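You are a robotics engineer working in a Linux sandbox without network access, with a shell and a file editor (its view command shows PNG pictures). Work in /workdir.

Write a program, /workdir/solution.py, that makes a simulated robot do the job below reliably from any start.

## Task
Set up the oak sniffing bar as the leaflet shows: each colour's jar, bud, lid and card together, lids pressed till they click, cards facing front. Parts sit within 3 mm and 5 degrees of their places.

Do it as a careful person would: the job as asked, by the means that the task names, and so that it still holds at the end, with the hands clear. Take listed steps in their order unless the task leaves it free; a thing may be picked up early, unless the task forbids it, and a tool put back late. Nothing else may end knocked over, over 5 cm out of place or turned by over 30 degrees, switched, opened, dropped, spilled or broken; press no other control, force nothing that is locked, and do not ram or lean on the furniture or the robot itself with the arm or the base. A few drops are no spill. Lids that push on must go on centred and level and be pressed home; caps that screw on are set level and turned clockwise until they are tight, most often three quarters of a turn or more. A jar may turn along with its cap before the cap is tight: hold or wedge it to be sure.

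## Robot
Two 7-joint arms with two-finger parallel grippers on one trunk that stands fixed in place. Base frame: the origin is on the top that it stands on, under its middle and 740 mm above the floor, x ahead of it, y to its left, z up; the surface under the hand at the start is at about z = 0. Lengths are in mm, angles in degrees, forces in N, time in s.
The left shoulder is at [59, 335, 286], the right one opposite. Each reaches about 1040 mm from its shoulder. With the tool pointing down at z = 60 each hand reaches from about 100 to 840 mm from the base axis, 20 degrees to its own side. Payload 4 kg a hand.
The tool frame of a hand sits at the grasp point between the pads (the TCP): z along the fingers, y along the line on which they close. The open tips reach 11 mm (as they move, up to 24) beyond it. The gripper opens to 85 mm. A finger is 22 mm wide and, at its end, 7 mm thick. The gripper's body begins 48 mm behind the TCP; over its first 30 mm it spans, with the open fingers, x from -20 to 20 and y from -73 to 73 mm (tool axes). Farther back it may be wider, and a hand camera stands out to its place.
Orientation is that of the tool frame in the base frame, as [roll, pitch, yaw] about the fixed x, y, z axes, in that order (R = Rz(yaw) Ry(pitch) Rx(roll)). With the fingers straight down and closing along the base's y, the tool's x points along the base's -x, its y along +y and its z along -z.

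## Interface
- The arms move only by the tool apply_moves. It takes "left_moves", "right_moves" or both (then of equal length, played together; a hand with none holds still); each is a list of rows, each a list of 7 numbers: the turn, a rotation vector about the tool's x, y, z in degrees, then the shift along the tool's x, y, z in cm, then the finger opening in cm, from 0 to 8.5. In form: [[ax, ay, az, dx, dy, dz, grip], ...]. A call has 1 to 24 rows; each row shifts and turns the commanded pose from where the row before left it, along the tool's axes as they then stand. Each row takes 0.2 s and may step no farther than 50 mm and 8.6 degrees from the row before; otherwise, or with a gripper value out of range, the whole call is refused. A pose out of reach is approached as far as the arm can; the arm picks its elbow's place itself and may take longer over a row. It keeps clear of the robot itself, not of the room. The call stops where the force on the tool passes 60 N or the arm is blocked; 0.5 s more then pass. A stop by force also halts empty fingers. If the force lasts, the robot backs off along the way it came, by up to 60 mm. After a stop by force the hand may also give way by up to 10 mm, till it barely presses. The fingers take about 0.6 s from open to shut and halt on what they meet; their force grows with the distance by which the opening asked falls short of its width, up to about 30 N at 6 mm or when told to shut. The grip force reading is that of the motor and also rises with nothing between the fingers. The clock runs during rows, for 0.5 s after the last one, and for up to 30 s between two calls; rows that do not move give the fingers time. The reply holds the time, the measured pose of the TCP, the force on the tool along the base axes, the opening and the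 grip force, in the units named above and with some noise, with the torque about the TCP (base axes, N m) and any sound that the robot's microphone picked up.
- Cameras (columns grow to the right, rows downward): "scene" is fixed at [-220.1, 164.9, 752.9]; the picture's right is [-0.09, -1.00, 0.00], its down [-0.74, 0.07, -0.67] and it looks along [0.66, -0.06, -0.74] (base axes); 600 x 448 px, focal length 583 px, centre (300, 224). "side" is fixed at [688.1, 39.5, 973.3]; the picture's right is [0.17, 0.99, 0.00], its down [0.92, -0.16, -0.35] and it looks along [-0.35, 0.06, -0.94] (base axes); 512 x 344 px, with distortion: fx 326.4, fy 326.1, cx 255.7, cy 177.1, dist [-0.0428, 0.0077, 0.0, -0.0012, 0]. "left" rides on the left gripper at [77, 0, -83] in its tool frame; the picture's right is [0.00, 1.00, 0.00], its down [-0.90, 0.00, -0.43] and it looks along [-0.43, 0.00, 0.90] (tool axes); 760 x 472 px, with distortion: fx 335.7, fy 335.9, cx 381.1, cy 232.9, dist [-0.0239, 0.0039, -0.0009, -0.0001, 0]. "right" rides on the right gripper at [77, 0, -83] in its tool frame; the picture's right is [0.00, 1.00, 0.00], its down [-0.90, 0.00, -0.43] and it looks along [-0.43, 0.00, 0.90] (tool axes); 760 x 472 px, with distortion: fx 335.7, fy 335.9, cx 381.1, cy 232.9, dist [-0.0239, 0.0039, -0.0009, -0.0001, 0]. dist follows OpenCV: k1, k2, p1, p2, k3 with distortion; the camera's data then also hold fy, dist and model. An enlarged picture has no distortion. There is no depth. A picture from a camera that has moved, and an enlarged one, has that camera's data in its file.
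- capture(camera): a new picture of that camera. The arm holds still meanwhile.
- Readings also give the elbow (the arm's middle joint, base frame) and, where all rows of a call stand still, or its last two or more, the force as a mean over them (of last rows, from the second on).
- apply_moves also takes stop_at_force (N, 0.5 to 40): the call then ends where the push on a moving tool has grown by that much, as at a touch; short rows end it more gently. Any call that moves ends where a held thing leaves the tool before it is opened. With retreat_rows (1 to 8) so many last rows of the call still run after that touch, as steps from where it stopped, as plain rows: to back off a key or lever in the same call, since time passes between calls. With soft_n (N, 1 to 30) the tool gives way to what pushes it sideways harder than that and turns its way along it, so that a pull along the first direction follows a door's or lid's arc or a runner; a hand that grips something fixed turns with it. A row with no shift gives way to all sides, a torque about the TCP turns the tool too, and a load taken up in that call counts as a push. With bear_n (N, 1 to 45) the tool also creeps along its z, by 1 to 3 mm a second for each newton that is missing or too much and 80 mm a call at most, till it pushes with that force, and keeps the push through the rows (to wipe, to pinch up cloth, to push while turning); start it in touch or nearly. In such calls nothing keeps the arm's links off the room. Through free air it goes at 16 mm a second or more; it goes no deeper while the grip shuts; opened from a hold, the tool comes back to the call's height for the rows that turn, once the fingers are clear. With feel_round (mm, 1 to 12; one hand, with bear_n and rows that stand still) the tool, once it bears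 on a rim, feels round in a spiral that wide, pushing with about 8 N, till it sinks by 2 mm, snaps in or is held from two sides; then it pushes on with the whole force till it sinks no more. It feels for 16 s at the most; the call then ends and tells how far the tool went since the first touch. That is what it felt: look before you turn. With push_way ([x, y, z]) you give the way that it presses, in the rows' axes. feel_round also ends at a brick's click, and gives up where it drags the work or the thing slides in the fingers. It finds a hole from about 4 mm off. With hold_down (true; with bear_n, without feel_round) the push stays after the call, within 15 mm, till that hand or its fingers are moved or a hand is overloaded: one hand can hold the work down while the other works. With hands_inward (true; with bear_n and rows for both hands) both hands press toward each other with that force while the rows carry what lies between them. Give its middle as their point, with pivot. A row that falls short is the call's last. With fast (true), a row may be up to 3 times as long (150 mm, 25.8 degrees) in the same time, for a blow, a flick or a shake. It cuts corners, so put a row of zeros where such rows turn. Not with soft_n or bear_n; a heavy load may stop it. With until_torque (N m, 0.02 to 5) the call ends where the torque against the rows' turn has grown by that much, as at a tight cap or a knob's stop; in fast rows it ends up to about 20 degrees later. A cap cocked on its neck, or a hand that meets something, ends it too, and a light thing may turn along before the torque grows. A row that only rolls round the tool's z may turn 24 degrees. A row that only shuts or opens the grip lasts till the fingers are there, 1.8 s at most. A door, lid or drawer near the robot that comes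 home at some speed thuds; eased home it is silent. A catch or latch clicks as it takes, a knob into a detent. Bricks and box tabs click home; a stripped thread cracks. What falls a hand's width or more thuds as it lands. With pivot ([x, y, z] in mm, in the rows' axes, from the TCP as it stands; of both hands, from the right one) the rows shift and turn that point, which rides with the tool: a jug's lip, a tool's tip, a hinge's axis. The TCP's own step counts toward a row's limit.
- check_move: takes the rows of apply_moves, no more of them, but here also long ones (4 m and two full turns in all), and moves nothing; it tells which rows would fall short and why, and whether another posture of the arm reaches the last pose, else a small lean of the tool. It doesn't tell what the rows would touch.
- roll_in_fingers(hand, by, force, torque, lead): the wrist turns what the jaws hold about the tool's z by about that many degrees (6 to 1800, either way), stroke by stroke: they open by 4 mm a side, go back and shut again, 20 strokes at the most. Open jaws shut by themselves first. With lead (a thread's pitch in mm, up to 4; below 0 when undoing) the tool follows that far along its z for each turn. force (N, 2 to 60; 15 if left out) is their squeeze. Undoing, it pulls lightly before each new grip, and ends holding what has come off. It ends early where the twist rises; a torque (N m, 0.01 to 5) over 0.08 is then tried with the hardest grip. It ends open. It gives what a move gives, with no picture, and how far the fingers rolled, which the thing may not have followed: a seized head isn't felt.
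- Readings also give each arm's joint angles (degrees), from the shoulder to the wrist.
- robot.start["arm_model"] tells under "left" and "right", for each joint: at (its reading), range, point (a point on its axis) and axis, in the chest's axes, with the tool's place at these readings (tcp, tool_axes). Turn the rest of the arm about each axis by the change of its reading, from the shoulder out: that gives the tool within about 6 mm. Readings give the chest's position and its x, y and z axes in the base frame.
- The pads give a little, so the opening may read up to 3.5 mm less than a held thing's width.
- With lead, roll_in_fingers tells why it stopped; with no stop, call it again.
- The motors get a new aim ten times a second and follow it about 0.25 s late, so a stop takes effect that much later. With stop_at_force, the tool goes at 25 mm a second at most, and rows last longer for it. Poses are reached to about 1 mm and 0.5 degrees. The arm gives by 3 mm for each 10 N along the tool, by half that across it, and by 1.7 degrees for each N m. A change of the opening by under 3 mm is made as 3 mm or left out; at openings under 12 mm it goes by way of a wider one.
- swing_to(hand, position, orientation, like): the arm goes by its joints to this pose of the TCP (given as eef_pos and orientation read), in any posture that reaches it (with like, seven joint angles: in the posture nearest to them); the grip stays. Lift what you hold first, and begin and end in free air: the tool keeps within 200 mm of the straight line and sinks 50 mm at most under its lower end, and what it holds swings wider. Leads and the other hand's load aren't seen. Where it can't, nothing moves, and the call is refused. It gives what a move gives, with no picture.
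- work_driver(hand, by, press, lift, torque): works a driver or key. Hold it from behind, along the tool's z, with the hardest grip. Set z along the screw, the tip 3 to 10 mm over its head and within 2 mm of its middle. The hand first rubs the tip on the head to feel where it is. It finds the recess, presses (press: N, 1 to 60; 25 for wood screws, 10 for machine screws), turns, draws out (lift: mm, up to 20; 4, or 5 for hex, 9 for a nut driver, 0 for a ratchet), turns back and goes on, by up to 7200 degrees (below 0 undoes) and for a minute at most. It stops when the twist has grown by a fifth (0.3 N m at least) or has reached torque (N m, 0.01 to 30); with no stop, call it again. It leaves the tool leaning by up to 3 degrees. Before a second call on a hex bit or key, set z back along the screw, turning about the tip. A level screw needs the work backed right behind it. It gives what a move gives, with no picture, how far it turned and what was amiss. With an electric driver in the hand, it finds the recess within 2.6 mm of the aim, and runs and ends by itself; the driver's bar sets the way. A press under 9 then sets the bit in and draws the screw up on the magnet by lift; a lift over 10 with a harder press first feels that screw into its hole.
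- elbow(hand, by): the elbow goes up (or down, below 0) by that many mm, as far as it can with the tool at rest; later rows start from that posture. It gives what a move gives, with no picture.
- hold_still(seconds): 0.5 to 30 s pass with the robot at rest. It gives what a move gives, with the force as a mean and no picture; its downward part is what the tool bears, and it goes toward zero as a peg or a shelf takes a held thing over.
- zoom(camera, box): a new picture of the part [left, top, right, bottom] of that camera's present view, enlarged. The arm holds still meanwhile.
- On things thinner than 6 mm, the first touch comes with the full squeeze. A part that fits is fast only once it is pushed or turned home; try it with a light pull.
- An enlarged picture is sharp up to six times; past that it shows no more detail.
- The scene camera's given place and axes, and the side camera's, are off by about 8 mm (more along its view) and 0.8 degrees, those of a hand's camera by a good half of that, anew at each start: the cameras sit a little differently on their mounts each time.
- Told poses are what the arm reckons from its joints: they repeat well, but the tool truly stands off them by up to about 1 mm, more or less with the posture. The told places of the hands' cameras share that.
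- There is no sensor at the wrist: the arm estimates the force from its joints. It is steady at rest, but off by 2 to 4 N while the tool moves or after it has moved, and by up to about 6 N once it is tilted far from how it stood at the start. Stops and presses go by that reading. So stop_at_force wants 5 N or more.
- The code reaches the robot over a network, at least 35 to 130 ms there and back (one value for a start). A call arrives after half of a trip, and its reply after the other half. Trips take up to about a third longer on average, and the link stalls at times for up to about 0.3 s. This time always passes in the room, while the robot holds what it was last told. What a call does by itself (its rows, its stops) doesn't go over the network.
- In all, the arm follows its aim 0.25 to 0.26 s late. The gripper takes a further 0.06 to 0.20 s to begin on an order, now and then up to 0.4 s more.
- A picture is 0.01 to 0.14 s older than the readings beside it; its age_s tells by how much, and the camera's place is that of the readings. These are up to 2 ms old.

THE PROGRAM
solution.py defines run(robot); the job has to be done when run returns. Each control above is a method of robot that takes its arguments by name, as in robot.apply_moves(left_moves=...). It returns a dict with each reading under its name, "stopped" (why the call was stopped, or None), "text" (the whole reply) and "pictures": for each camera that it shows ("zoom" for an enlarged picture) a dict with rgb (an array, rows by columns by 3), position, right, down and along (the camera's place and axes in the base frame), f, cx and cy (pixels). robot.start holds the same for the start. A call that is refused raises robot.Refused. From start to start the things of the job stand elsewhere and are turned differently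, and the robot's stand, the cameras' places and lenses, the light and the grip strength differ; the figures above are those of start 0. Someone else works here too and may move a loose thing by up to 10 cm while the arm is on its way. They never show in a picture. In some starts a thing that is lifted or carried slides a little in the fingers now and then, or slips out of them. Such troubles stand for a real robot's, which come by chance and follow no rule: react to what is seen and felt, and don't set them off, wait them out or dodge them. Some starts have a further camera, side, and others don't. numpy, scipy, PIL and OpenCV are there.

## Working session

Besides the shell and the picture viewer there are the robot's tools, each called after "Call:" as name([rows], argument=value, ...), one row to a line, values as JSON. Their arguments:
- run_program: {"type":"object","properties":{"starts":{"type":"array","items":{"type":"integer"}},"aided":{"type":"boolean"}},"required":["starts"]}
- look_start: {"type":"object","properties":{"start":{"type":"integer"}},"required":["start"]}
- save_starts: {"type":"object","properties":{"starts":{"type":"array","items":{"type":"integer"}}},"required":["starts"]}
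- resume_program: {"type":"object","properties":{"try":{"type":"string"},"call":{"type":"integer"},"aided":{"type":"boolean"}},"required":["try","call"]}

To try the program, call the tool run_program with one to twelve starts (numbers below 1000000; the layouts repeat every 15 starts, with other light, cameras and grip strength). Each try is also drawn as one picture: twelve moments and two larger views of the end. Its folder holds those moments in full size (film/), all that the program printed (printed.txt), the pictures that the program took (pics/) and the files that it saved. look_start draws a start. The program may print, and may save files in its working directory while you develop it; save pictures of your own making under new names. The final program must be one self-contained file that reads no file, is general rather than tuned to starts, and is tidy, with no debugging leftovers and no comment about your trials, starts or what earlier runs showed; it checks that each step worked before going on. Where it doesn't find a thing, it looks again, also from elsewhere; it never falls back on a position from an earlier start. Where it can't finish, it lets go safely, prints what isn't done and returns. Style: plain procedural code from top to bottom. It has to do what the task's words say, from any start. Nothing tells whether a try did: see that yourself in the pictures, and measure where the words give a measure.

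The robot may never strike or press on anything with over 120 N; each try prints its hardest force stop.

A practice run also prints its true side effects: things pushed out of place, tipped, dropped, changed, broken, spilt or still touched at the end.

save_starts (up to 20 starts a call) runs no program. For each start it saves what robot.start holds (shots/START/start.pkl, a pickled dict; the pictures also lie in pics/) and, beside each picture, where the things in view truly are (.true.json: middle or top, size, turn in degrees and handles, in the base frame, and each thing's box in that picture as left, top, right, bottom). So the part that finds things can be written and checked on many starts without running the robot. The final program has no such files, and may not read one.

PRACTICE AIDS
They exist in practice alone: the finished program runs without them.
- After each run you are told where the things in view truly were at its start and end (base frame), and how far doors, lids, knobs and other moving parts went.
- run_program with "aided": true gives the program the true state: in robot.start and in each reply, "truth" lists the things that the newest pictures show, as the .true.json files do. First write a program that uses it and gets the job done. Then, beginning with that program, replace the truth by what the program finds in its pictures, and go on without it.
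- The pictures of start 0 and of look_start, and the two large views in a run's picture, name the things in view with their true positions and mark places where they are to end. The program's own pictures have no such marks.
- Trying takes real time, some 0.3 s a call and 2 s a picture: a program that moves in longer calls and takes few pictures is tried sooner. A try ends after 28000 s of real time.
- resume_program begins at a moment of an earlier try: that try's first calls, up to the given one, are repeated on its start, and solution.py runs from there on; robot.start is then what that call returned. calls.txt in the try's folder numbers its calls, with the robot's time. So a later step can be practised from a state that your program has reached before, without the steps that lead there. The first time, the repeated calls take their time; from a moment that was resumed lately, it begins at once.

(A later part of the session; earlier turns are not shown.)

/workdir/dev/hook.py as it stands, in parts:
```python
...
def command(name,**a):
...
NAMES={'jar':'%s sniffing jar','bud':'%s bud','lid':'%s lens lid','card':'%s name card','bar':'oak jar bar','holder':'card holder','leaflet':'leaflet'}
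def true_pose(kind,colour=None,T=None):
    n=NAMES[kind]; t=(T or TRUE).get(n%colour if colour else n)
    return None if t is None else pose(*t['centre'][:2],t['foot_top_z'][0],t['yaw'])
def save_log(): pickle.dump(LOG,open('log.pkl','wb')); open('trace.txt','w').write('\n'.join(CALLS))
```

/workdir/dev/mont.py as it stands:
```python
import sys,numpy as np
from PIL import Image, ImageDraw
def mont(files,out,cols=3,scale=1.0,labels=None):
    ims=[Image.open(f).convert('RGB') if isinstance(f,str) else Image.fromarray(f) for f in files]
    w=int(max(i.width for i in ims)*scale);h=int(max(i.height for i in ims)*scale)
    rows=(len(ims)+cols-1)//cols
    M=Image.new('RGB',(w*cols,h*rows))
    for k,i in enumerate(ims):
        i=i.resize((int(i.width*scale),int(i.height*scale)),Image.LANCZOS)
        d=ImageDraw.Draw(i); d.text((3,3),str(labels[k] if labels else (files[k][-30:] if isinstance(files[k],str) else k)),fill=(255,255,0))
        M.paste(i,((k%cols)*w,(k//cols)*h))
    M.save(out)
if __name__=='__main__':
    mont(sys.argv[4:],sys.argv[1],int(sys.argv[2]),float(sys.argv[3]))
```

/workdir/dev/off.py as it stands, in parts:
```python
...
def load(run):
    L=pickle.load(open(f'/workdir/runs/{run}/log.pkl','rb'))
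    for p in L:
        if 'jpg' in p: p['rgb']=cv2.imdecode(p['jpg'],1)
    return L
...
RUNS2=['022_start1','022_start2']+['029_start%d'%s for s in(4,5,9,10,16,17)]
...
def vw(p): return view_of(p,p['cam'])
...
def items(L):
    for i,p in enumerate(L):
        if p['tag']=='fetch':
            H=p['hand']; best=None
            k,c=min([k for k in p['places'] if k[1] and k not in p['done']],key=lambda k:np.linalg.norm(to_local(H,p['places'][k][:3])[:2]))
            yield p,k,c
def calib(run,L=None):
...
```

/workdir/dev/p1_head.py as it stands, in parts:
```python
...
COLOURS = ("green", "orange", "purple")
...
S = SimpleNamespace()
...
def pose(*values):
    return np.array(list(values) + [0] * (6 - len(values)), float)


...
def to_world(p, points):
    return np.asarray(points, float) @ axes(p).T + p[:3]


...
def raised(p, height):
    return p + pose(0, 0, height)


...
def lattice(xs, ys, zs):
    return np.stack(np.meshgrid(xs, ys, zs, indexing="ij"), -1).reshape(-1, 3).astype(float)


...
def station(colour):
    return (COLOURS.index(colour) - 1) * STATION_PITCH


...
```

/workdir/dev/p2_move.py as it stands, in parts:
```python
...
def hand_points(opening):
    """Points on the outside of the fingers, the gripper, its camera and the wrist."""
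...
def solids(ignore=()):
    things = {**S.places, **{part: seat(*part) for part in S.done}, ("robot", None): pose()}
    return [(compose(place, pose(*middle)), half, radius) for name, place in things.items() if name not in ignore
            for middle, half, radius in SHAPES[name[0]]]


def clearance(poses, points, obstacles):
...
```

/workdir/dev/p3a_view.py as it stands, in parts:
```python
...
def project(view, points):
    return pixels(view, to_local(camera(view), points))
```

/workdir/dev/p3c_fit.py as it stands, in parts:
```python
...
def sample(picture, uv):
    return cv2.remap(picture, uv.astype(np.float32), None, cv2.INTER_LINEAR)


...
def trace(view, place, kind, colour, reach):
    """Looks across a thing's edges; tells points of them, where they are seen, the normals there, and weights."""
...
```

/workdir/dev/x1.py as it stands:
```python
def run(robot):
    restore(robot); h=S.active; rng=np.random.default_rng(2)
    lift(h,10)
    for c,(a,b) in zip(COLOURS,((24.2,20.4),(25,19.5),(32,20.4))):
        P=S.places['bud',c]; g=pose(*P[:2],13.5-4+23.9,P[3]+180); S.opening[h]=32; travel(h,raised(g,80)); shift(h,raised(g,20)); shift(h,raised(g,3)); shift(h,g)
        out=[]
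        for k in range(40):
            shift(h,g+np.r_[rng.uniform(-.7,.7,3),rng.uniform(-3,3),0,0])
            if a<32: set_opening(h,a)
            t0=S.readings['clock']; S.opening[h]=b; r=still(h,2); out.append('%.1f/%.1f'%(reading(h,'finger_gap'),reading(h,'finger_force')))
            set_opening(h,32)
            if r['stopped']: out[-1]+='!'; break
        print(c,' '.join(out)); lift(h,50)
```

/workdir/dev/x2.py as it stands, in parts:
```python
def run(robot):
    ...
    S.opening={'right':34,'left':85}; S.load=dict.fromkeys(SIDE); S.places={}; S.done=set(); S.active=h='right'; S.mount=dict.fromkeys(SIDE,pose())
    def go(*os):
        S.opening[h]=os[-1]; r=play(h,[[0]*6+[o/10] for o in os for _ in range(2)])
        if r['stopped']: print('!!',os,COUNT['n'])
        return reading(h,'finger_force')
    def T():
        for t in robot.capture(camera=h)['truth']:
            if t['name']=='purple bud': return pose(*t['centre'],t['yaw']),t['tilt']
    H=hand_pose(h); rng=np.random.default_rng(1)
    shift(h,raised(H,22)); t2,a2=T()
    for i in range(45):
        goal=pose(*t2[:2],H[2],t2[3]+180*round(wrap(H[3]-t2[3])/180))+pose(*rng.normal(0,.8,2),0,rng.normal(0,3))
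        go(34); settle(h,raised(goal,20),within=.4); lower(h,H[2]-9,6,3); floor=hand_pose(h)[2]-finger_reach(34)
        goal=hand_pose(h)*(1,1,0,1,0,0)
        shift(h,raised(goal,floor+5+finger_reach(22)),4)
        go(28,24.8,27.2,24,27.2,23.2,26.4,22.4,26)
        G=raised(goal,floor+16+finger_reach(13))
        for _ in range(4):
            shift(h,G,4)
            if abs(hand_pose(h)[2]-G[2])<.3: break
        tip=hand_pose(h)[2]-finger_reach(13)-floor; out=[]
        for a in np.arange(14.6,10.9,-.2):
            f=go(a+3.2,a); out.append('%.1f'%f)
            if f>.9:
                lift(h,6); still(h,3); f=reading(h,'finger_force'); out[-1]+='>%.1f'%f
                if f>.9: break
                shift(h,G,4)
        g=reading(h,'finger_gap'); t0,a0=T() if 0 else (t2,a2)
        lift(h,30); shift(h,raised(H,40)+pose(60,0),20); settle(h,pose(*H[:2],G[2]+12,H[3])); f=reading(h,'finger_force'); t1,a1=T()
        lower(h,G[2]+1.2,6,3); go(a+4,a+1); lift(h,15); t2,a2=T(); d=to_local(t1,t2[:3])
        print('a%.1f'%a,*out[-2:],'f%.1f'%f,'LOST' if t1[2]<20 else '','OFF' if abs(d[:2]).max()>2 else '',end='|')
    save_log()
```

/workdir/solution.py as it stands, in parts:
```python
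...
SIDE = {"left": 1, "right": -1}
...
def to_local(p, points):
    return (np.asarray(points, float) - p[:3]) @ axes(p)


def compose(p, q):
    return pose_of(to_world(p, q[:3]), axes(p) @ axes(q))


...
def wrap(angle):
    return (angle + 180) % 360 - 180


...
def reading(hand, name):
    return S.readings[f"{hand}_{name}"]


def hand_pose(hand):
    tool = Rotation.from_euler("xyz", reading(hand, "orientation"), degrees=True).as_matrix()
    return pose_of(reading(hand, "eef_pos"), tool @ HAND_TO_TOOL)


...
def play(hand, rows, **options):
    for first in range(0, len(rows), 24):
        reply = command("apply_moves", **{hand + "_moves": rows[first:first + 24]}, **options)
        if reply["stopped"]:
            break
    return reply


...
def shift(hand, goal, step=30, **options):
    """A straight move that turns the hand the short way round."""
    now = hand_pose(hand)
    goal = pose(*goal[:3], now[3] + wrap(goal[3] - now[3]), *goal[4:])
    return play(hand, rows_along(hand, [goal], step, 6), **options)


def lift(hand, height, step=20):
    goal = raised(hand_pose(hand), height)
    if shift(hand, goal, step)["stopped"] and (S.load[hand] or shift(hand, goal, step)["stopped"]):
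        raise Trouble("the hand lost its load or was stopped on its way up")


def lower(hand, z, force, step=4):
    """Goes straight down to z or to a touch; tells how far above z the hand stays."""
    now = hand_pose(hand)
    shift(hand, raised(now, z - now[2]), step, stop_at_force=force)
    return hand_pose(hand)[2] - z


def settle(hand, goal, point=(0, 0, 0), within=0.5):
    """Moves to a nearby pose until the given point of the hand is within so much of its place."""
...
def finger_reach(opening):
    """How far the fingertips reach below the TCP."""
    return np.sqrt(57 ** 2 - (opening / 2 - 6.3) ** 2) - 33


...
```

```bash
cd /workdir && awk '{$2="";print}' runs/045_start3/trace.txt | sed -n 176,262p | sed 's/ r \[ *[-0-9.]* *[-0-9.]* *\([-0-9.]*\).*\] gap/ z\1/; s/F\[.*\]//; s/ask /a/; s/^[0-9]* *//' | cut -c1-30 | tr '\n' '|'; grep -c . runs/045_start3/trace.txt; awk '{$2="";print}' runs/045_start3/trace.txt | grep -E "gap [0-9.]+/([3-9]|[0-9][0-9])\." | head; cat > /tmp/a.py <<'E'
import glob
from PIL import Image
fs=sorted(glob.glob('runs/045_start3/pics/*.png'),key=lambda f:int(f.split('/')[-1].split('_')[0])); print(len(fs))
o=Image.new('RGB',(1400,600))
for k,f in enumerate(fs[1:15]): o.paste(Image.open(f).convert('RGB').crop((330,200,430,350)).resize((200,300),Image.BICUBIC),(200*(k//2),300*(k%2)))
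o.save('/tmp/a.png')
E
python /tmp/a.py
```

```text
z44.4 14.4/0.0 a14.4 |z44.4 14.4/0.0 a14.2 |z44.3 14.4/0.0 a14.0 |z44.3 14.4/0.0 a13.8 |z44.2 13.2/0.1 a13.6 |z44.1 13.2/0.0 a13.4 |z44.1 13.2/0.1 a13.2 |z44.1 13.2/0.0 a13.0 |z44.1 12.7/1.3 a12.8 |z50.6 12.7/0.9 a12.8 |z50.3 12.7/0.8 a12.8 |z44.7 12.7/1.1 a12.8 |z44.6 12.7/0.5 a12.6 |z44.6 12.7/0.3 a12.4 |z44.6 12.7/0.1 a12.2 |z44.6 12.0/1.3 a12.0 |z50.9 12.0/0.7 a12.0 |z50.7 12.0/0.8 a12.0 |z44.2 12.5/1.2 a12.0 |z44. 15.5/0.4 a11.8 |z44. 11.2/0.0 a11.6 |z43.9 11.2/0.0 a11.4 |z43.9 11.2/0.1 a11.2 |z43.8 11.2/0.0 a11.0 |z74.2 11.2/0.0 a11.0 |z73.3 11.2/0.1 a11.0 |z56.1 11.2/0.0 a11.0 |z56.1 11.2/0.1 a11.0 |z45.5 11.2/0.2 a11.0 |z45.4 12.0/0.1 a12.0 |z60.6 12.0/0.0 a12.0 |z60.3 34.0/0.1 a34.0 |z53.5 34.0/0.0 a34.0 |z53.9 34.0/0.1 a34.0 |z52.9 34.0/0.2 a34.0 |z27. 34.0/0.1 a34.0  stopped i|z33. 34.0/0.2 a34.0 |z32.4 26.5/0.1 a26.0 |z44.3 26.5/0.1 a26.0 |z44.2 14.4/0.1 a14.6 |z44.3 14.4/0.1 a14.4 |z44.2 14.4/0.0 a14.2 |z44.2 14.4/0.1 a14.0 |z44.2 13.2/0.1 a13.8 |z44.2 13.2/0.1 a13.6 |z44.1 13.2/0.0 a13.4 |z44.1 13.2/0.0 a13.2 |z44.1 13.2/0.0 a13.0 |z44.1 12.5/0.1 a12.8 |z44.1 12.5/0.0 a12.6 |z44.1 12.5/0.0 a12.4 |z44.1 12.5/0.1 a12.2 |z44.1 12.5/0.0 a12.0 |z44.1 11.6/0.0 a11.8 |z44.1 11.6/0.1 a11.6 |z44.1 11.6/0.1 a11.4 |z44.1 11.2/0.1 a11.2 |z44.1 11.2/0.1 a11.0 |z74.5 11.2/0.0 a11.0 |z73.4 11.2/0.0 a11.0 |z55.9 11.2/0.1 a11.0 |z56. 11.2/0.1 a11.0 |z55.8 11.2/0.1 a11.0 |z46.6 11.2/0.2 a11.0  stopped |z46.6 12.5/0.0 a12.0 |z62.1 12.5/0.1 a12.0 |z62. 34.4/0.0 a34.0 |z52.9 34.4/0.1 a34.0 |z53.8 34.4/0.1 a34.0 |z53.6 34.4/0.0 a34.0 |z27.2 34.4/0.0 a34.0  stopped |z33.4 34.4/0.0 a34.0 |z33.2 26.5/0.0 a26.0 |z44. 26.5/0.0 a26.0 |z43.9 14.4/0.2 a14.6 |z43.9 14.4/0.1 a14.4 |z43.9 14.4/0.0 a14.2 |z43.9 14.4/0.1 a14.0 |z43.9 13.2/0.1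 a13.8 |z43.9 13.2/0.1 a13.6 |z43.9 13.2/0.0 a13.4 |z43.9 13.2/0.1 a13.2 |z43.9 13.2/0.1 a13.0 |z43.9 13.2/0.0 a12.8 |z43.9 12.5/0.2 a12.6 |z43.9 12.0/0.1 a12.4 |z43.9 12.0/0.1 a12.2 |1587
91
```

View /tmp/a.png

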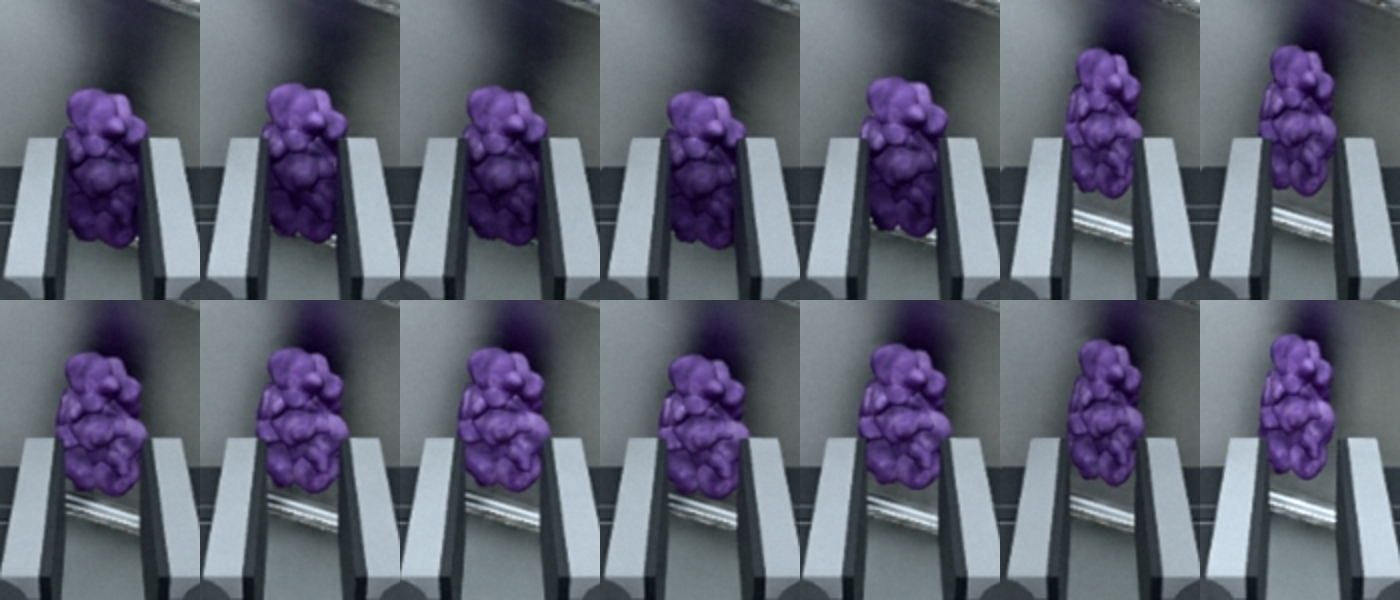

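```bash
cd /workdir && python - <<'E'
s=open('dev/x2.py').read()
a=s.index("        for a in np.arange(14.6,10.9,-.2):"); b=s.index("        g=reading(h,'finger_gap')")
s=s[:a]+"""        for a in np.arange(15,11.9,-.2):
            f=go(a+3.2,a)
            if f>.35: break
        else: print('gone',COUNT['n']); break
        out=['%.1f'%f]; a-=.5; out.append('%.1f'%go(a+3.2,a))
"""+s[b:]
s=s.replace("floor+16+","floor+15.6+").replace("range(45)","range(50)")
open('dev/x2.py','w').write(s)
E
cat dev/p[1-4]*.py dev/hook.py dev/x2.py > solution.py
```

```text
(no output)
```

Call:
resume_program(try="031_start3", call=205, aided=true)

```text
start 3: the program ran to its end; ended at 2131 s after 1391 calls; force stops 0; side effects: none; picture: runs/046_start3/film.png
truly, at the start (base frame, mm): oak jar bar middle [302.0, -53.0, 14.0], turned -64.0 degrees; green sniffing jar middle [-6.0, 116.0, 26.0], turned -29.0 degrees; green bud middle [336.0, -415.0, 14.0], turned 14.0 degrees; green name card middle [528.0, -175.0, 63.0], turned -9.0 degrees; orange sniffing jar middle [136.0, 130.0, 26.0], turned -39.0 degrees; orange bud middle [297.0, -327.0, 14.0], turned 28.0 degrees; orange name card middle [534.0, -138.0, 63.0], turned -9.0 degrees; purple sniffing jar middle [93.0, -53.0, 26.0], turned -45.0 degrees; purple bud middle [316.0, -371.0, 14.0], turned 42.0 degrees; purple name card middle [522.0, -213.0, 63.0], turned -9.0 degrees; green lens lid middle [297.0, 169.0, 8.0], turned -51.0 degrees; orange lens lid middle [53.0, 188.0, 8.0], turned -53.0 degrees; purple lens lid middle [150.0, 260.0, 8.0], turned -56.0 degrees; leaflet middle [509.0, 195.0, 133.0], turned -49.0 degrees; card holder middle [528.0, -177.0, 13.0], turned -9.0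 degrees; sample tray middle [316.0, -371.0, 4.0], turned -66.0 degrees
truly, at the end (base frame, mm): oak jar bar middle [302.0, -53.0, 14.0], turned -64.0 degrees; green sniffing jar middle [252.0, 29.0, 41.0], turned -62.0 degrees; green bud middle [252.0, 29.0, 45.0], turned 117.0 degrees; green name card middle [528.0, -175.0, 63.0], turned -9.0 degrees; orange sniffing jar middle [295.0, -56.0, 41.0], turned -102.0 degrees; orange bud middle [299.0, -56.0, 45.0], turned 115.0 degrees; orange name card middle [534.0, -138.0, 63.0], turned -9.0 degrees; purple sniffing jar middle [338.0, -142.0, 41.0], turned -108.0 degrees; purple bud middle [314.0, -373.0, 14.0], turned 44.0 degrees; purple name card middle [522.0, -213.0, 63.0], turned -9.0 degrees; green lens lid middle [297.0, 169.0, 8.0], turned -51.0 degrees; orange lens lid middle [53.0, 188.0, 8.0], turned -53.0 degrees; purple lens lid middle [150.0, 260.0, 8.0], turned -56.0 degrees; sample tray middle [311.0, -368.0, 4.0], turned -66.0 degrees; card holder middle [528.0, -177.0, 13.0], turned -9.0 degrees
a12.9 0.5 1.7 f2.0  |a12.7 0.5 1.5 f0.7  |a14.3 0.6 0.0 f0.0 LOST |a13.5 1.0 0.8 f1.1  |a12.7 1.3 2.5 f2.1  |a13.5 0.6 0.4 f0.3  |a12.1 1.5 2.1 f1.9  |a13.1 1.0 0.5 f0.6  |a13.3 0.4 0.1 f0.6  |a13.7 0.7 0.6 f0.3  OFF|a13.1 1.2 0.5 f0.4  |a13.3 0.9 0.4 f0.1  |a13.3 0.5 0.5 f0.6  |a12.7 0.6 0.1 f0.4  |a13.5 0.4 0.7 f0.4  |a12.7 0.4 0.1 f0.0  |a13.3 0.9 0.3 f0.3  |a12.5 0.4 1.3 f0.8  |a13.3 0.4 1.0 f1.2  |a12.1 0.4 0.6 f0.5  |a12.5 1.1 1.4 f1.3  |a13.7 0.4 0.3 f0.1  |a13.9 1.1 0.4 f0.4  OFF|a12.9 1.2 0.0 f0.0 LOST |a13.1 1.4 1.0 f1.0  |a13.3 0.7 0.3 f0.5  |a13.5 0.6 0.2 f0.1 LOST |a13.9 1.1 0.1 f0.0 LOST |a13.1 1.4 0.0 f0.0 LOST |a12.5 1.7 0.7 f1.0  |a12.7 1.5 0.8 f0.7  |a12.7 1.3 0.4 f0.9  |a13.5 0.5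 0.4 f1.0  |a13.7 0.4 0.3 f0.0 LOST |a12.5 0.8 0.3 f1.0  |a13.3 0.5 0.7 f0.9  |a12.7 0.9 1.2 f0.7  |a12.1 1.6 1.2 f0.9  OFF|a12.7 1.5 1.1 f0.9  |a13.1 1.3 1.2 f0.8  |a13.5 0.6 0.3 f1.0  |a12.9 0.6 0.2 f0.8  |a13.5 1.1 1.2 f0.7  |a12.9 1.2 0.5 f0.7  |a13.3 0.5 0.8 f0.5  |a13.3 0.5 1.0 f1.0  |a12.5 1.5 1.0 f0.8  |a13.1 1.5 1.2 f0.9  |a13.5 0.5 0.5 f0.5  |a13.5 0.9 0.6 f0.2  OFF|
```

```bash
cd /workdir && cat > /tmp/a.py <<'E'
import re,collections,numpy as np
D=collections.defaultdict(list); seq=[]
for l in open('runs/046_start3/trace.txt'):
    if 'play<go' not in l and not l.split()[1].startswith('go<'): continue
    z=float(re.search(r'\[ *\S+ +\S+ +(\S+)',l)[1]); g,f,a=map(float,re.search(r'gap (\S+)/(\S+) ask (\S+)',l).groups())
    if 42.5<z<44.7 and a<=15: D[a].append((g,f,z))
for a in sorted(D,reverse=True):
    d=np.array(D[a]); print(a,len(d),dict(collections.Counter(d[:,0].tolist())),'f>.35: %d f>1.2: %d max %.1f'%((d[:,1]>.35).sum(),(d[:,1]>1.2).sum(),d[:,1].max()))
A=np.array([(a,*x) for a in D for x in D[a]])
for g in np.unique(A[:,1]):
    m=A[:,1]==g; print(g,m.sum(),np.percentile(A[m,2],[10,50,90]).round(1))
E
python /tmp/a.py
```

```text
15.0 50 {14.4: 11, 15.3: 20, 14.8: 18, 15.5: 1} f>.35: 0 f>1.2: 0 max 0.2
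14.9 1 {15.3: 1} f>.35: 0 f>1.2: 0 max 0.0
14.8 50 {14.4: 18, 15.3: 14, 14.8: 18} f>.35: 1 f>1.2: 0 max 0.6
14.7 1 {14.8: 1} f>.35: 0 f>1.2: 0 max 0.1
14.6 49 {14.4: 21, 14.0: 7, 14.8: 19, 15.3: 2} f>.35: 0 f>1.2: 0 max 0.2
14.5 4 {14.8: 3, 14.0: 1} f>.35: 0 f>1.2: 0 max 0.1
14.4 49 {14.4: 22, 14.0: 10, 14.8: 17} f>.35: 2 f>1.2: 0 max 1.1
14.3 3 {14.8: 3} f>.35: 0 f>1.2: 0 max 0.1
14.2 47 {14.4: 26, 14.0: 15, 14.8: 3, 13.6: 3} f>.35: 3 f>1.2: 0 max 0.7
14.1 3 {14.4: 2, 13.6: 1} f>.35: 0 f>1.2: 0 max 0.1
14.0 44 {14.4: 13, 14.0: 24, 13.6: 7} f>.35: 9 f>1.2: 0 max 1.1
13.9 2 {14.4: 1, 14.0: 1} f>.35: 1 f>1.2: 0 max 0.4
13.8 35 {13.6: 18, 14.0: 14, 14.4: 2, 13.2: 1} f>.35: 9 f>1.2: 0 max 0.9
13.7 5 {13.6: 1, 14.0: 3, 13.2: 1} f>.35: 1 f>1.2: 0 max 0.6
13.6 26 {13.6: 15, 14.0: 8, 13.2: 3} f>.35: 6 f>1.2: 4 max 1.5
13.5 10 {14.0: 9, 13.6: 1} f>.35: 7 f>1.2: 0 max 1.2
13.4 20 {14.0: 4, 13.2: 6, 13.6: 10} f>.35: 4 f>1.2: 0 max 1.2
13.3 9 {13.6: 5, 13.2: 1, 14.0: 3} f>.35: 6 f>1.2: 0 max 1.0
13.2 16 {13.2: 9, 12.7: 2, 13.6: 5} f>.35: 8 f>1.2: 4 max 1.5
13.1 7 {13.6: 6, 13.2: 1} f>.35: 5 f>1.2: 0 max 1.2
13.0 8 {13.2: 4, 13.6: 1, 12.7: 3} f>.35: 5 f>1.2: 2 max 1.7
12.9 4 {13.2: 2, 13.6: 2} f>.35: 2 f>1.2: 1 max 1.7
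12.8 3 {13.2: 3} f>.35: 0 f>1.2: 0 max 0.2
12.7 8 {12.7: 2, 13.2: 6} f>.35: 6 f>1.2: 2 max 2.5
12.6 3 {12.7: 2, 13.2: 1} f>.35: 3 f>1.2: 2 max 1.6
12.5 5 {12.7: 2, 13.2: 3} f>.35: 4 f>1.2: 2 max 1.4
12.1 3 {12.5: 2, 12.7: 1} f>.35: 3 f>1.2: 1 max 2.1
12.5 2 [0.8 1.4 2. ]
12.7 12 [0.3 1.2 1.7]
13.2 41 [0.  0.4 1.4]
13.6 75 [0.  0.1 1.1]
14.0 99 [0.  0.1 0.6]
14.4 116 [0.  0.1 0.1]
14.8 82 [0.  0.1 0.1]
15.3 37 [0.  0.1 0.1]
15.5 1 [0.1 0.1 0.1]
```

```bash
cd /workdir && python - <<'E'
s=open('dev/x2.py').read()
a=s.index("        for a in np.arange(15,11.9,-.2):"); b=s.index("        g=reading(h,'finger_gap')")
s=s[:a]+"""        for a in np.arange(14.5,11.3,-.125):
            f=go(a+3.2,a)
            if f>1.15: break
        else: print('gone',COUNT['n']); break
        out=['%.1f'%f]; lift(h,8); out.append('%.1f'%reading(h,'finger_force'))
"""+s[b:]
s=s.replace("floor+15.6+","floor+15.8+").replace("range(50)","range(60)").replace("default_rng(1)","default_rng(2)")
open('dev/x2.py','w').write(s)
E
cat dev/p[1-4]*.py dev/hook.py dev/x2.py > solution.py
```

```text
(no output)
```

Call:
resume_program(try="031_start3", call=205, aided=true)

```text
start 3: the program ran to its end; ended at 2971 s after 2003 calls; force stops 1, the hardest at 60 N; side effects: none; picture: runs/047_start3/film.png
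truly, at the start (base frame, mm): oak jar bar middle [302.0, -53.0, 14.0], turned -64.0 degrees; green sniffing jar middle [-6.0, 116.0, 26.0], turned -29.0 degrees; green bud middle [336.0, -415.0, 14.0], turned 14.0 degrees; green name card middle [528.0, -175.0, 63.0], turned -9.0 degrees; orange sniffing jar middle [136.0, 130.0, 26.0], turned -39.0 degrees; orange bud middle [297.0, -327.0, 14.0], turned 28.0 degrees; orange name card middle [534.0, -138.0, 63.0], turned -9.0 degrees; purple sniffing jar middle [93.0, -53.0, 26.0], turned -45.0 degrees; purple bud middle [316.0, -371.0, 14.0], turned 42.0 degrees; purple name card middle [522.0, -213.0, 63.0], turned -9.0 degrees; green lens lid middle [297.0, 169.0, 8.0], turned -51.0 degrees; orange lens lid middle [53.0, 188.0, 8.0], turned -53.0 degrees; purple lens lid middle [150.0, 260.0, 8.0], turned -56.0 degrees; leaflet middle [509.0, 195.0, 133.0], turned -49.0 degrees; card holder middle [528.0, -177.0, 13.0], turned -9.0 degrees; sample tray middle [316.0, -371.0, 4.0], turned -66.0 degrees
truly, at the end (base frame, mm): oak jar bar middle [302.0, -53.0, 14.0], turned -64.0 degrees; green sniffing jar middle [252.0, 29.0, 41.0], turned -62.0 degrees; green bud middle [252.0, 29.0, 45.0], turned 117.0 degrees; green name card middle [528.0, -175.0, 63.0], turned -9.0 degrees; orange sniffing jar middle [295.0, -56.0, 41.0], turned -102.0 degrees; orange bud middle [299.0, -56.0, 45.0], turned 115.0 degrees; orange name card middle [534.0, -138.0, 63.0], turned -9.0 degrees; purple sniffing jar middle [338.0, -142.0, 41.0], turned -108.0 degrees; purple bud middle [317.0, -371.0, 14.0], turned 44.0 degrees; purple name card middle [522.0, -213.0, 63.0], turned -9.0 degrees; green lens lid middle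 [297.0, 169.0, 8.0], turned -51.0 degrees; orange lens lid middle [53.0, 188.0, 8.0], turned -53.0 degrees; purple lens lid middle [150.0, 260.0, 8.0], turned -56.0 degrees; sample tray middle [310.0, -366.0, 4.0], turned -66.0 degrees; card holder middle [528.0, -177.0, 13.0], turned -9.0 degrees
a13.4 1.2 0.8 f1.0  |a12.5 1.3 1.4 f1.3  |a12.6 1.2 0.9 f0.5  |a12.9 1.6 1.3 f1.3  |a13.1 1.2 0.8 f0.7  |a12.8 1.3 0.7 f1.0  |a12.5 1.7 1.5 f2.1  |a13.1 1.3 1.9 f1.9  |a13.0 1.5 1.4 f1.9  |a12.8 1.5 1.5 f1.8  |a13.0 1.4 0.3 f0.8  |a12.4 1.2 1.3 f1.6  |a12.5 1.3 1.5 f1.6  |a13.1 1.2 1.1 f0.9  |a12.9 1.6 2.0 f1.6  |a13.2 1.3 1.2 f1.1  |a12.6 1.4 1.1 f0.9  |a13.4 1.4 0.7 f0.8  |a12.0 2.0 1.9 f1.8  |a13.0 1.4 1.4 f1.4  |a12.8 1.3 0.5 f0.9  |a12.2 1.4 0.7 f1.0  |a12.2 1.6 1.2 f1.2  |a12.4 1.2 0.7 f0.3  |a13.1 1.2 0.8 f0.6  |a12.8 2.1 1.8 f1.4  |a12.2 1.7 1.9 f2.0  |a12.2 1.5 0.8 f1.2  |a13.4 1.2 1.1 f0.4  |a12.1 2.3 1.4 f1.6  |a12.6 1.8 1.6 f1.1  |a13.4 2.2 1.0 f1.1  |a13.9 1.3 0.4 f1.3  |a12.0 1.7 2.0 f2.1  |a13.0 1.8 1.8 f1.4  |a13.0 2.1 1.1 f1.6  |a13.6 1.3 1.0 f1.1  |a13.4 1.8 1.2 f1.3  |a13.0 1.3 1.0 f0.9  |a13.4 1.5 1.5 f1.3  |a12.2 1.5 1.3 f1.4  |a13.1 1.2 0.7 f1.0  |a12.6 1.2 0.7 f0.9  |a12.5 2.0 0.9 f1.3  |a12.8 1.4 1.4 f1.1  |a12.4 1.4 0.6 f0.5  |a12.0 2.0 1.9 f1.7  |a12.9 1.2 1.8 f1.7  |a12.8 1.4 1.4 f1.9  |a13.0 1.5 1.4 f1.3  |a13.0 1.2 0.1 f1.0  |a12.4 1.3 0.2 f0.1  |  !! stopped 1669 stopped in row 4 (right hand): the force on the tool passed its limit 
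!! (np.float64(16.575), np.float64(13.375)) 1669
a12.6 1.6 2.0 f1.6  |a12.8 1.4 1.6 f1.6  |a13.2 1.5 0.7 f0.6  |a13.4 1.4 1.1 f0.9  |a13.0 1.2 0.7 f0.8  |a13.5 1.2 0.8 f0.4  |a12.5 1.7 1.4 f1.2  |a13.2 1.2 0.8 f1.7  |
```

```bash
cd /workdir && awk '{$2="";print}' runs/047_start3/trace.txt | sed -n 1662,1678p | cut -c1-330; sed -n 1,400p runs/047_start3/calls.txt | head -0; cut -c1-200 runs/047_start3/calls.txt | sed -n 1975,1984p
```

```text
1662  r [ 316.9 -369.4 43.5 -134.1 -0.1 -0.1] gap 14.0/0.7 ask 14.2 F[2.1, -0.7, -1.8]
1663  r [ 316.6 -369.9 43.5 -134.1 -0.1 -0.2] gap 14.0/0.4 ask 14.1 F[1.7, -0.8, -1.9]
1664  r [ 316.7 -369.9 43.3 -134.1 -0.1 -0.2] gap 14.0/0.7 ask 14.0 F[1.6, -0.9, -2.1]
1665  r [ 316.7 -369.9 43.3 -134.1 -0.1 -0.2] gap 14.4/0.7 ask 13.9 F[1.6, -0.8, -2.2]
1666  r [ 316.7 -369.9 43.3 -134.1 -0.1 -0.2] gap 14.0/0.3 ask 13.8 F[1.5, -0.8, -2.1]
1667  r [ 316.7 -369.9 43.2 -134.1 -0.1 -0.2] gap 13.6/1.0 ask 13.6 F[1.5, -0.9, -2.2]
1668  r [ 316.7 -369.9 43.2 -134.1 -0.1 -0.2] gap 13.6/0.7 ask 13.5 F[1.6, -0.8, -2.3]
1669  r [ 317.5 -369.8 44.2 -133.6 -0.1 -0.1] gap 13.6/0.0 ask 13.4 F[0.2, -1.8, -0.4] stopped in row 4 (right hand): the force on the tool passed
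1670  r [ 317.5 -369.8 44.1 -133.6 -0.1 -0.1] gap 13.6/0.1 ask 13.2 F[0.3, -1.7, -0.9]
1671  r [ 317.6 -369.8 44.1 -133.6 -0.1 -0.1] gap 13.2/0.7 ask 13.1 F[0.4, -1.7, -1.0]
1672  r [ 317.5 -369.7 44. -133.6 -0.1 -0.2] gap 13.2/0.1 ask 13.0 F[0.0, -1.8, -0.8]
1673  r [ 317.5 -369.7 44. -133.6 0. -0.2] gap 13.2/1.1 ask 12.9 F[-0.1, -1.8, -0.9]
1674  r [ 317.5 -369.7 44. -133.6 0. -0.2] gap 13.2/0.0 ask 12.8 F[-0.1, -1.9, -0.9]
1675  r [ 317.5 -369.7 43.9 -133.6 0. -0.2] gap 12.7/1.6 ask 12.6 F[0.0, -1.8, -0.9]
1676  r [ 317.1 -369.9 51.8 -133.7 -0.1 -0.1] gap 12.7/2.0 ask 12.6 F[-0.6, -0.2, -1.0]
1677  r [ 316.9 -369.8 82.3 -133.6 0. -0.1] gap 12.7/2.0 ask 12.6 F[-0.6, -1.5, -1.8]
1678  r [ 376.3 -371.1 72.7 -136. -0.1 -0.4] gap 12.7/1.6 ask 12.6 F[1.2, -1.4, -0.8]
1975 2660.0 s apply_moves
1976 2661.4 s apply_moves
1977 2662.8 s apply_moves
1978 2664.2 s apply_moves
1979 2665.4 s apply_moves
1980 2666.8 s apply_moves
1981 2668.2 s apply_moves
1982 2669.6 s apply_moves
1983 2671.0 s apply_moves
1984 2672.9 s apply_moves
```

```bash
cd /workdir && cat > /tmp/a.py <<'E'
exec(open('dev/off.py').read())
import json
def truth(s):
    T={}
    for f in glob.glob(f'shots/{s}/pics/*.true.json'):
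        for t in json.load(open(f))['things']: T[t['name']]=t
    return T
for s in (0,15,30):
    T=truth(s); S.places={}; S.done=set()
    b=true_pose('bud','green',T); print(b)
    for t in (0,180):
        P=b+pose(0,0,28,t); pts=hand_points(34)
        for o in solids():
            c=[clearance([P,raised(P,12)],p[None],[o]) for p in pts]; i=np.argmin(c)
            if c[i]<25: print(t,o[0],o[1],round(c[i],1),pts[i])
L=load('031_start0')
for p in L:
    if p['tag']=='fetch' and np.hypot(p['hand'][0]-125,p['hand'][1]-28)<50: print(p['n'],p['cam'],p['hand'])
E
python /tmp/a.py; cat runs/031_start0/printed.txt
```

```text
[125.  28.   4. -36.   0.   0.]
0 [-20.   0.  80.   0.   0.   0.] (90, 28, 32) 1.9 [-20.  -62.8  48. ]
180 [-20.   0.  80.   0.   0.   0.] (90, 28, 32) 1.9 [20.  62.8 48. ]
[125.  28.   4. -36.   0.   0.]
0 [-20.   0.  80.   0.   0.   0.] (90, 28, 32) 1.9 [-20.  -62.8  48. ]
180 [-20.   0.  80.   0.   0.   0.] (90, 28, 32) 1.9 [20.  62.8 48. ]
[125.  28.   4. -36.   0.   0.]
0 [-20.   0.  80.   0.   0.   0.] (90, 28, 32) 1.9 [-20.  -62.8  48. ]
180 [-20.   0.  80.   0.   0.   0.] (90, 28, 32) 1.9 [20.  62.8 48. ]
842 left [124.6  28.8 124.2 153.8  -0.1  -0.2]
848 left [125.5  28.8  62.8 145.2   0.    0.2]
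905 left [145.6  71.  123.9 158.   -0.2   0. ]
907 left [146.7  71.7  63.3 173.7   0.   -0.3]
TROUBLE 240 jar purple no hand finds a clear way there
TROUBLE 353 jar purple no hand finds a clear way there
TROUBLE 472 jar purple no hand finds a clear way there
TROUBLE 590 jar purple no hand finds a clear way there
TROUBLE 711 jar purple no hand finds a clear way there
TROUBLE 826 jar purple no hand finds a clear way there
bud g [1 5 0] y-1 t0 l 877  g7:19.3/0.9 f0.7
bud o [-1 -4  0] y-18 t60 l 902  g2:18.8/0.9 f0.7
bud p [ -4  10 -20] y-2 t60 l 924  g1:20.7/1.3 f1.1
lid p [  1  -3 -33] y-73 t1 l 1027 REDO 
TROUBLE 1027 lid purple it is not seen in its seat
Not done: the purple lid (no view shows the lid)
TROUBLE 1072 card green no hand finds a clear way there
Not done: the green card (no view shows the card)
card o [0 4 0] y0 t5 r 1169 REDO 
card o [0 0 0] y0 t0 r 1197  
  MOVED 1223 orange name card [446.0, 41.0, 73.0] -153.0 -> [448.0, 37.0, 72.0] -153.0 5
card p [ 0 -4  0] y0 t5 r 1223 REDO 
TROUBLE 1223 card purple it is not seen in its seat
Not done: the purple card (no view shows the card)
1270 974.5
```

```bash
cd /workdir && cat > dev/x2.py <<'E'

def run(robot):
    S.robot,S.readings,S.clicks=robot,robot.start,0
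    S.opening={'right':34,'left':85}; S.load=dict.fromkeys(SIDE); S.places={}; S.done=set(); S.active=h='right'; S.mount=dict.fromkeys(SIDE,pose())
    def go(*os):
        S.opening[h]=os[-1]; r=play(h,[[0]*6+[o/10] for o in os for _ in range(2)])
        if r['stopped']: print('!!',os,COUNT['n'])
        return reading(h,'finger_force')
    def T():
        for t in robot.capture(camera=h)['truth']:
            if t['name']=='purple bud': return pose(*t['centre'],t['yaw']),t['tilt']
    H=hand_pose(h)
    shift(h,raised(H,22)); t2,a2=T()
    for i,pitch in enumerate([10,10,10,-10,-10,20,20,20]):
        goal=compose(pose(*t2[:2],10,t2[3]+180*round(wrap(H[3]-t2[3])/180),pitch),pose(0,0,finger_reach(21)))
        go(34); settle(h,raised(goal,20),within=.4); lower(h,goal[2]-9,6,3); goal=hand_pose(h)
        shift(h,raised(goal,4.5),4)
        go(28,24.8,27.2,24,27.2,23.2,26.4,22.4,26)
        G=raised(goal,15.8+finger_reach(13)-finger_reach(34))
        for _ in range(4):
            shift(h,G,4)
            if abs(hand_pose(h)[2]-G[2])<.3: break
        for a in np.arange(14.5,11.3,-.125):
            f=go(a+3.2,a)
            if f>1.15: break
        lift(h,12); t1,a1=T(); command('hold_still',seconds=15); t3,a3=T(); f2=reading(h,'finger_force')
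        lower(h,G[2]+1.2,6,3); go(a+4,a+1); lift(h,15); t2,a2=T(); d=to_local(t1,t2[:3])
        print(pitch,'a%.1f f%.1f %.1f'%(a,f,f2),'z',t1[2]-26,t3[2]-26,'t',a1,a3,a2,'d%.0f,%.0f,y%d'%(d[0],d[1],wrap(2*(t2[3]-t1[3]))/2))
    save_log()
E
cat dev/p[1-4]*.py dev/hook.py dev/x2.py > solution.py
```

```text
(no output)
```

Call:
resume_program(try="031_start3", call=205, aided=true)

```text
start 3: the program ran to its end; ended at 839 s after 323 calls; force stops 0; side effects: none; picture: runs/048_start3/film.png
truly, at the start (base frame, mm): oak jar bar middle [302.0, -53.0, 14.0], turned -64.0 degrees; green sniffing jar middle [-6.0, 116.0, 26.0], turned -29.0 degrees; green bud middle [336.0, -415.0, 14.0], turned 14.0 degrees; green name card middle [528.0, -175.0, 63.0], turned -9.0 degrees; orange sniffing jar middle [136.0, 130.0, 26.0], turned -39.0 degrees; orange bud middle [297.0, -327.0, 14.0], turned 28.0 degrees; orange name card middle [534.0, -138.0, 63.0], turned -9.0 degrees; purple sniffing jar middle [93.0, -53.0, 26.0], turned -45.0 degrees; purple bud middle [316.0, -371.0, 14.0], turned 42.0 degrees; purple name card middle [522.0, -213.0, 63.0], turned -9.0 degrees; green lens lid middle [297.0, 169.0, 8.0], turned -51.0 degrees; orange lens lid middle [53.0, 188.0, 8.0], turned -53.0 degrees; purple lens lid middle [150.0, 260.0, 8.0], turned -56.0 degrees; leaflet middle [509.0, 195.0, 133.0], turned -49.0 degrees; card holder middle [528.0, -177.0, 13.0], turned -9.0 degrees; sample tray middle [316.0, -371.0, 4.0], turned -66.0 degrees
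truly, at the end (base frame, mm): oak jar bar middle [302.0, -53.0, 14.0], turned -64.0 degrees; green sniffing jar middle [252.0, 29.0, 41.0], turned -62.0 degrees; green bud middle [252.0, 29.0, 45.0], turned 117.0 degrees; green name card middle [528.0, -175.0, 63.0], turned -9.0 degrees; orange sniffing jar middle [295.0, -56.0, 41.0], turned -102.0 degrees; orange bud middle [299.0, -56.0, 45.0], turned 115.0 degrees; orange name card middle [534.0, -138.0, 63.0], turned -9.0 degrees; purple sniffing jar middle [338.0, -142.0, 41.0], turned -108.0 degrees; purple bud middle [317.0, -378.0, 14.0], turned 59.0 degrees; purple name card middle [522.0, -213.0, 63.0], turned -9.0 degrees; green lens lid middle [297.0, 169.0, 8.0], turned -51.0 degrees; orange lens lid middle [53.0, 188.0, 8.0], turned -53.0 degrees; purple lens lid middle [150.0, 260.0, 8.0], turned -56.0 degrees; sample tray middle [316.0, -371.0, 4.0], turned -66.0 degrees; card holder middle [528.0, -177.0, 13.0], turned -9.0 degrees
10 a11.5 f1.8 1.4 z 1.0 0.0 t 0 0 0 d1,-1,y0
10 a12.0 f1.7 1.7 z 0.0 0.0 t 0 0 0 d-1,-0,y0
10 a13.0 f1.2 1.0 z 0.0 0.0 t 0 0 0 d-1,-0,y0
-10 a11.8 f1.4 1.3 z 0.0 -1.0 t 0 0 0 d0,0,y0
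-10 a12.0 f1.5 0.7 z 0.0 0.0 t 0 0 0 d-1,-1,y0
20 a11.4 f0.0 0.0 z -12.0 -12.0 t 0 0 0 d0,0,y0
20 a11.4 f0.4 1.0 z 0.0 0.0 t 0 0 0 d-1,-1,y0
20 a11.4 f1.6 1.1 z 0.0 0.0 t 0 0 0 d-2,-0,y0
```

```bash
cd /workdir && cat > /tmp/a.py <<'E'
exec(open('dev/off.py').read())
tiles=[]; R={0:[],1:[]}
for run in RUNS2+['031_start0','031_start3']:
    L=load(run)
    if L[-1].get('mount') is None or run<'030': calib(run,L)
    for p in L:
        if p['cam'] not in SIDE or p['load'] is not None: continue
        T=p['truth']; bar=true_pose('bar',T=T)
        if bar is None: continue
        if run>'030': S.mount[p['cam']]=p['mount']
        for c in COLOURS:
            st=compose(bar,pose(station(c),-8,35)); j=T.get(NAMES['jar']%c); l=T.get(NAMES['lid']%c); b=T.get(NAMES['bud']%c)
            if np.hypot(*(p['hand']-st)[:2])>25 or p['hand'][2]>175 or j is None or np.hypot(*(np.array(j['centre'])-st[:3])[:2])>3: continue
            if l and np.hypot(*(np.array(l['centre'])-st[:3])[:2])<20: continue
            has=int(b is not None and np.hypot(*(np.array(b['centre'])-st[:3])[:2])<8)
            v=vw(p); g=np.arange(-24,24,.4); uv=project(v,to_world(st,lattice(g,g,[14]))).reshape(len(g),len(g),2)
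            im=sample(v.soft,uv); 
            a=np.log(im.sum(2)+.05); d=cv2.GaussianBlur(a,(0,0),1.5)-cv2.GaussianBlur(a,(0,0),5)
            m=(g[:,None]/13)**2+(g[None]/8)**2<1; s=np.median(np.abs(d[m]))
            R[has].append((c[0],round(float(s),3)))
            t=np.clip(im*170,0,255).astype(np.uint8); cv2.putText(t,'%d %.3f'%(has,s),(2,12),0,.4,(255,255,255)); tiles.append(t)
for k in R: print(k,sorted(R[k]))
tiles+= [tiles[0]*0]*(-len(tiles)%12)
cv2.imwrite('/tmp/a.png',np.vstack([np.hstack(tiles[i:i+12]) for i in range(0,len(tiles),12)])[...,::-1])
E
python /tmp/a.py
```

```text
0 [('g', 0.002), ('g', 0.003), ('g', 0.003), ('g', 0.003), ('g', 0.004), ('g', 0.004), ('g', 0.004), ('g', 0.005), ('g', 0.005), ('g', 0.005), ('o', 0.002), ('o', 0.002), ('o', 0.003), ('o', 0.003), ('o', 0.003), ('o', 0.003), ('o', 0.004), ('o', 0.005), ('o', 0.005), ('o', 0.005), ('p', 0.002), ('p', 0.002), ('p', 0.003), ('p', 0.003), ('p', 0.003), ('p', 0.003), ('p', 0.004), ('p', 0.004), ('p', 0.007), ('p', 0.011)]
1 [('g', 0.018), ('g', 0.032), ('g', 0.056), ('g', 0.069), ('g', 0.073), ('g', 0.083), ('g', 0.104), ('g', 0.115), ('o', 0.039), ('o', 0.04), ('o', 0.047), ('o', 0.05), ('o', 0.061), ('o', 0.065), ('o', 0.066), ('o', 0.077), ('p', 0.013), ('p', 0.077), ('p', 0.085), ('p', 0.092), ('p', 0.092), ('p', 0.097)]
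```

View /tmp/a.png

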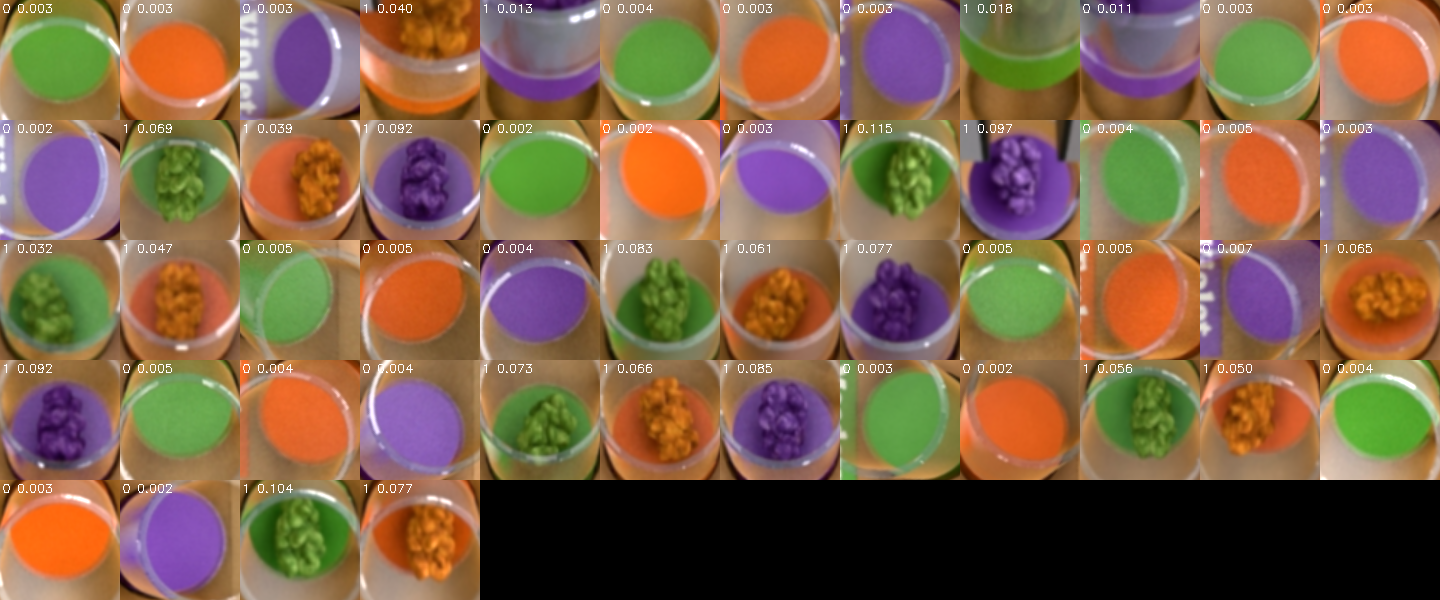

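```bash
cd /workdir && cat > /tmp/a.py <<'E'
exec(open('dev/off.py').read())
L=load('031_start3')
for p in L:
    if 385<p['n']<400: print(p['n'],p['tag'],p['hand'].round(2).tolist(),p['gap'],p['load'] and p['load'][1].round(2).tolist(),p['places']['bar',None].round(2).tolist())
E
python /tmp/a.py; sed -n 390,399p runs/031_start3/calls.txt
```

```text
389 aim [295.9, 51.4, 182.8, 116.6, -0.3, 0.3] 2.8 [-0.34, -0.09, -111.0, -179.95, -0.1, -0.0] [301.89, -52.95, -0.29, -63.46, -0.03, -0.17]
394 aim [297.4, 48.8, 146.0, 116.6, 0.1, 0.1] 2.8 [1.92, -1.01, -112.61, 179.9, 0.05, 0.04] [302.56, -53.61, -0.37, -63.49, 0.02, -0.13]
399 set_up [297.9, 49.7, 187.4, 116.6, 0.0, 0.0] 22.0 None [302.56, -53.45, -0.32, -63.47, -0.03, -0.0]
390 544.6 s apply_moves
391 545.4 s apply_moves
392 546.2 s apply_moves
393 547.0 s apply_moves
394 547.1 s capture
395 549.8 s apply_moves
396 550.6 s apply_moves
397 551.8 s apply_moves
398 553.1 s apply_moves
399 553.2 s capture
```

```bash
cd /workdir && cat > dev/x3.py <<'E'

def run(robot):
    S.robot,S.readings,S.clicks=robot,robot.start,0
    S.opening={'right':0,'left':85}; S.load=dict.fromkeys(SIDE); S.places={}; S.done=set(); S.active=h='right'; S.mount=dict.fromkeys(SIDE,pose())
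    def go(*os):
        S.opening[h]=os[-1]; r=play(h,[[0]*6+[o/10] for o in os for _ in range(3)])
        return reading(h,'finger_gap')
    def T():
        T={t['name']:t for t in robot.capture(camera=h)['truth']}; TRUE.update(T); t=TRUE['green name card']
        return '%.0f/%d'%(to_local(true_pose('bar'),t['centre'])[1]-42,t['tilt'])
    H=hand_pose(h)*(1,1,1,1,0,0); out={}
    for i in range(36):
        V=[(22,),(4.2,22),(3.2,6.5,22)][i%3]; dy=[0,.7,-.7][i//3%3]
        G=compose(H,pose(0,dy)); settle(h,G,within=.3)
        r=lower(h,H[2]-22.5,8,3); e=to_local(H,hand_pose(h)[:3])[1]
        if r>7: print('blocked',dy); lift(h,r*0+10); continue
        Z=hand_pose(h); shift(h,raised(Z,.5)); a=T()
        for o in V: go(o)
        lift(h,45); b=T(); command('hold_still',seconds=15); c=T()
        out.setdefault(V,[]).append('e%.1f %s %s %s'%(e,a,b,c))
        shift(h,raised(H,22)); lower(h,Z[2],8); go(0); lift(h,H[2]-Z[2])
    for k,v in out.items(): print(k,' | '.join(v))
    save_log()
E
cat dev/p[1-4]*.py dev/hook.py dev/x3.py > solution.py
```

```text
(no output)
```

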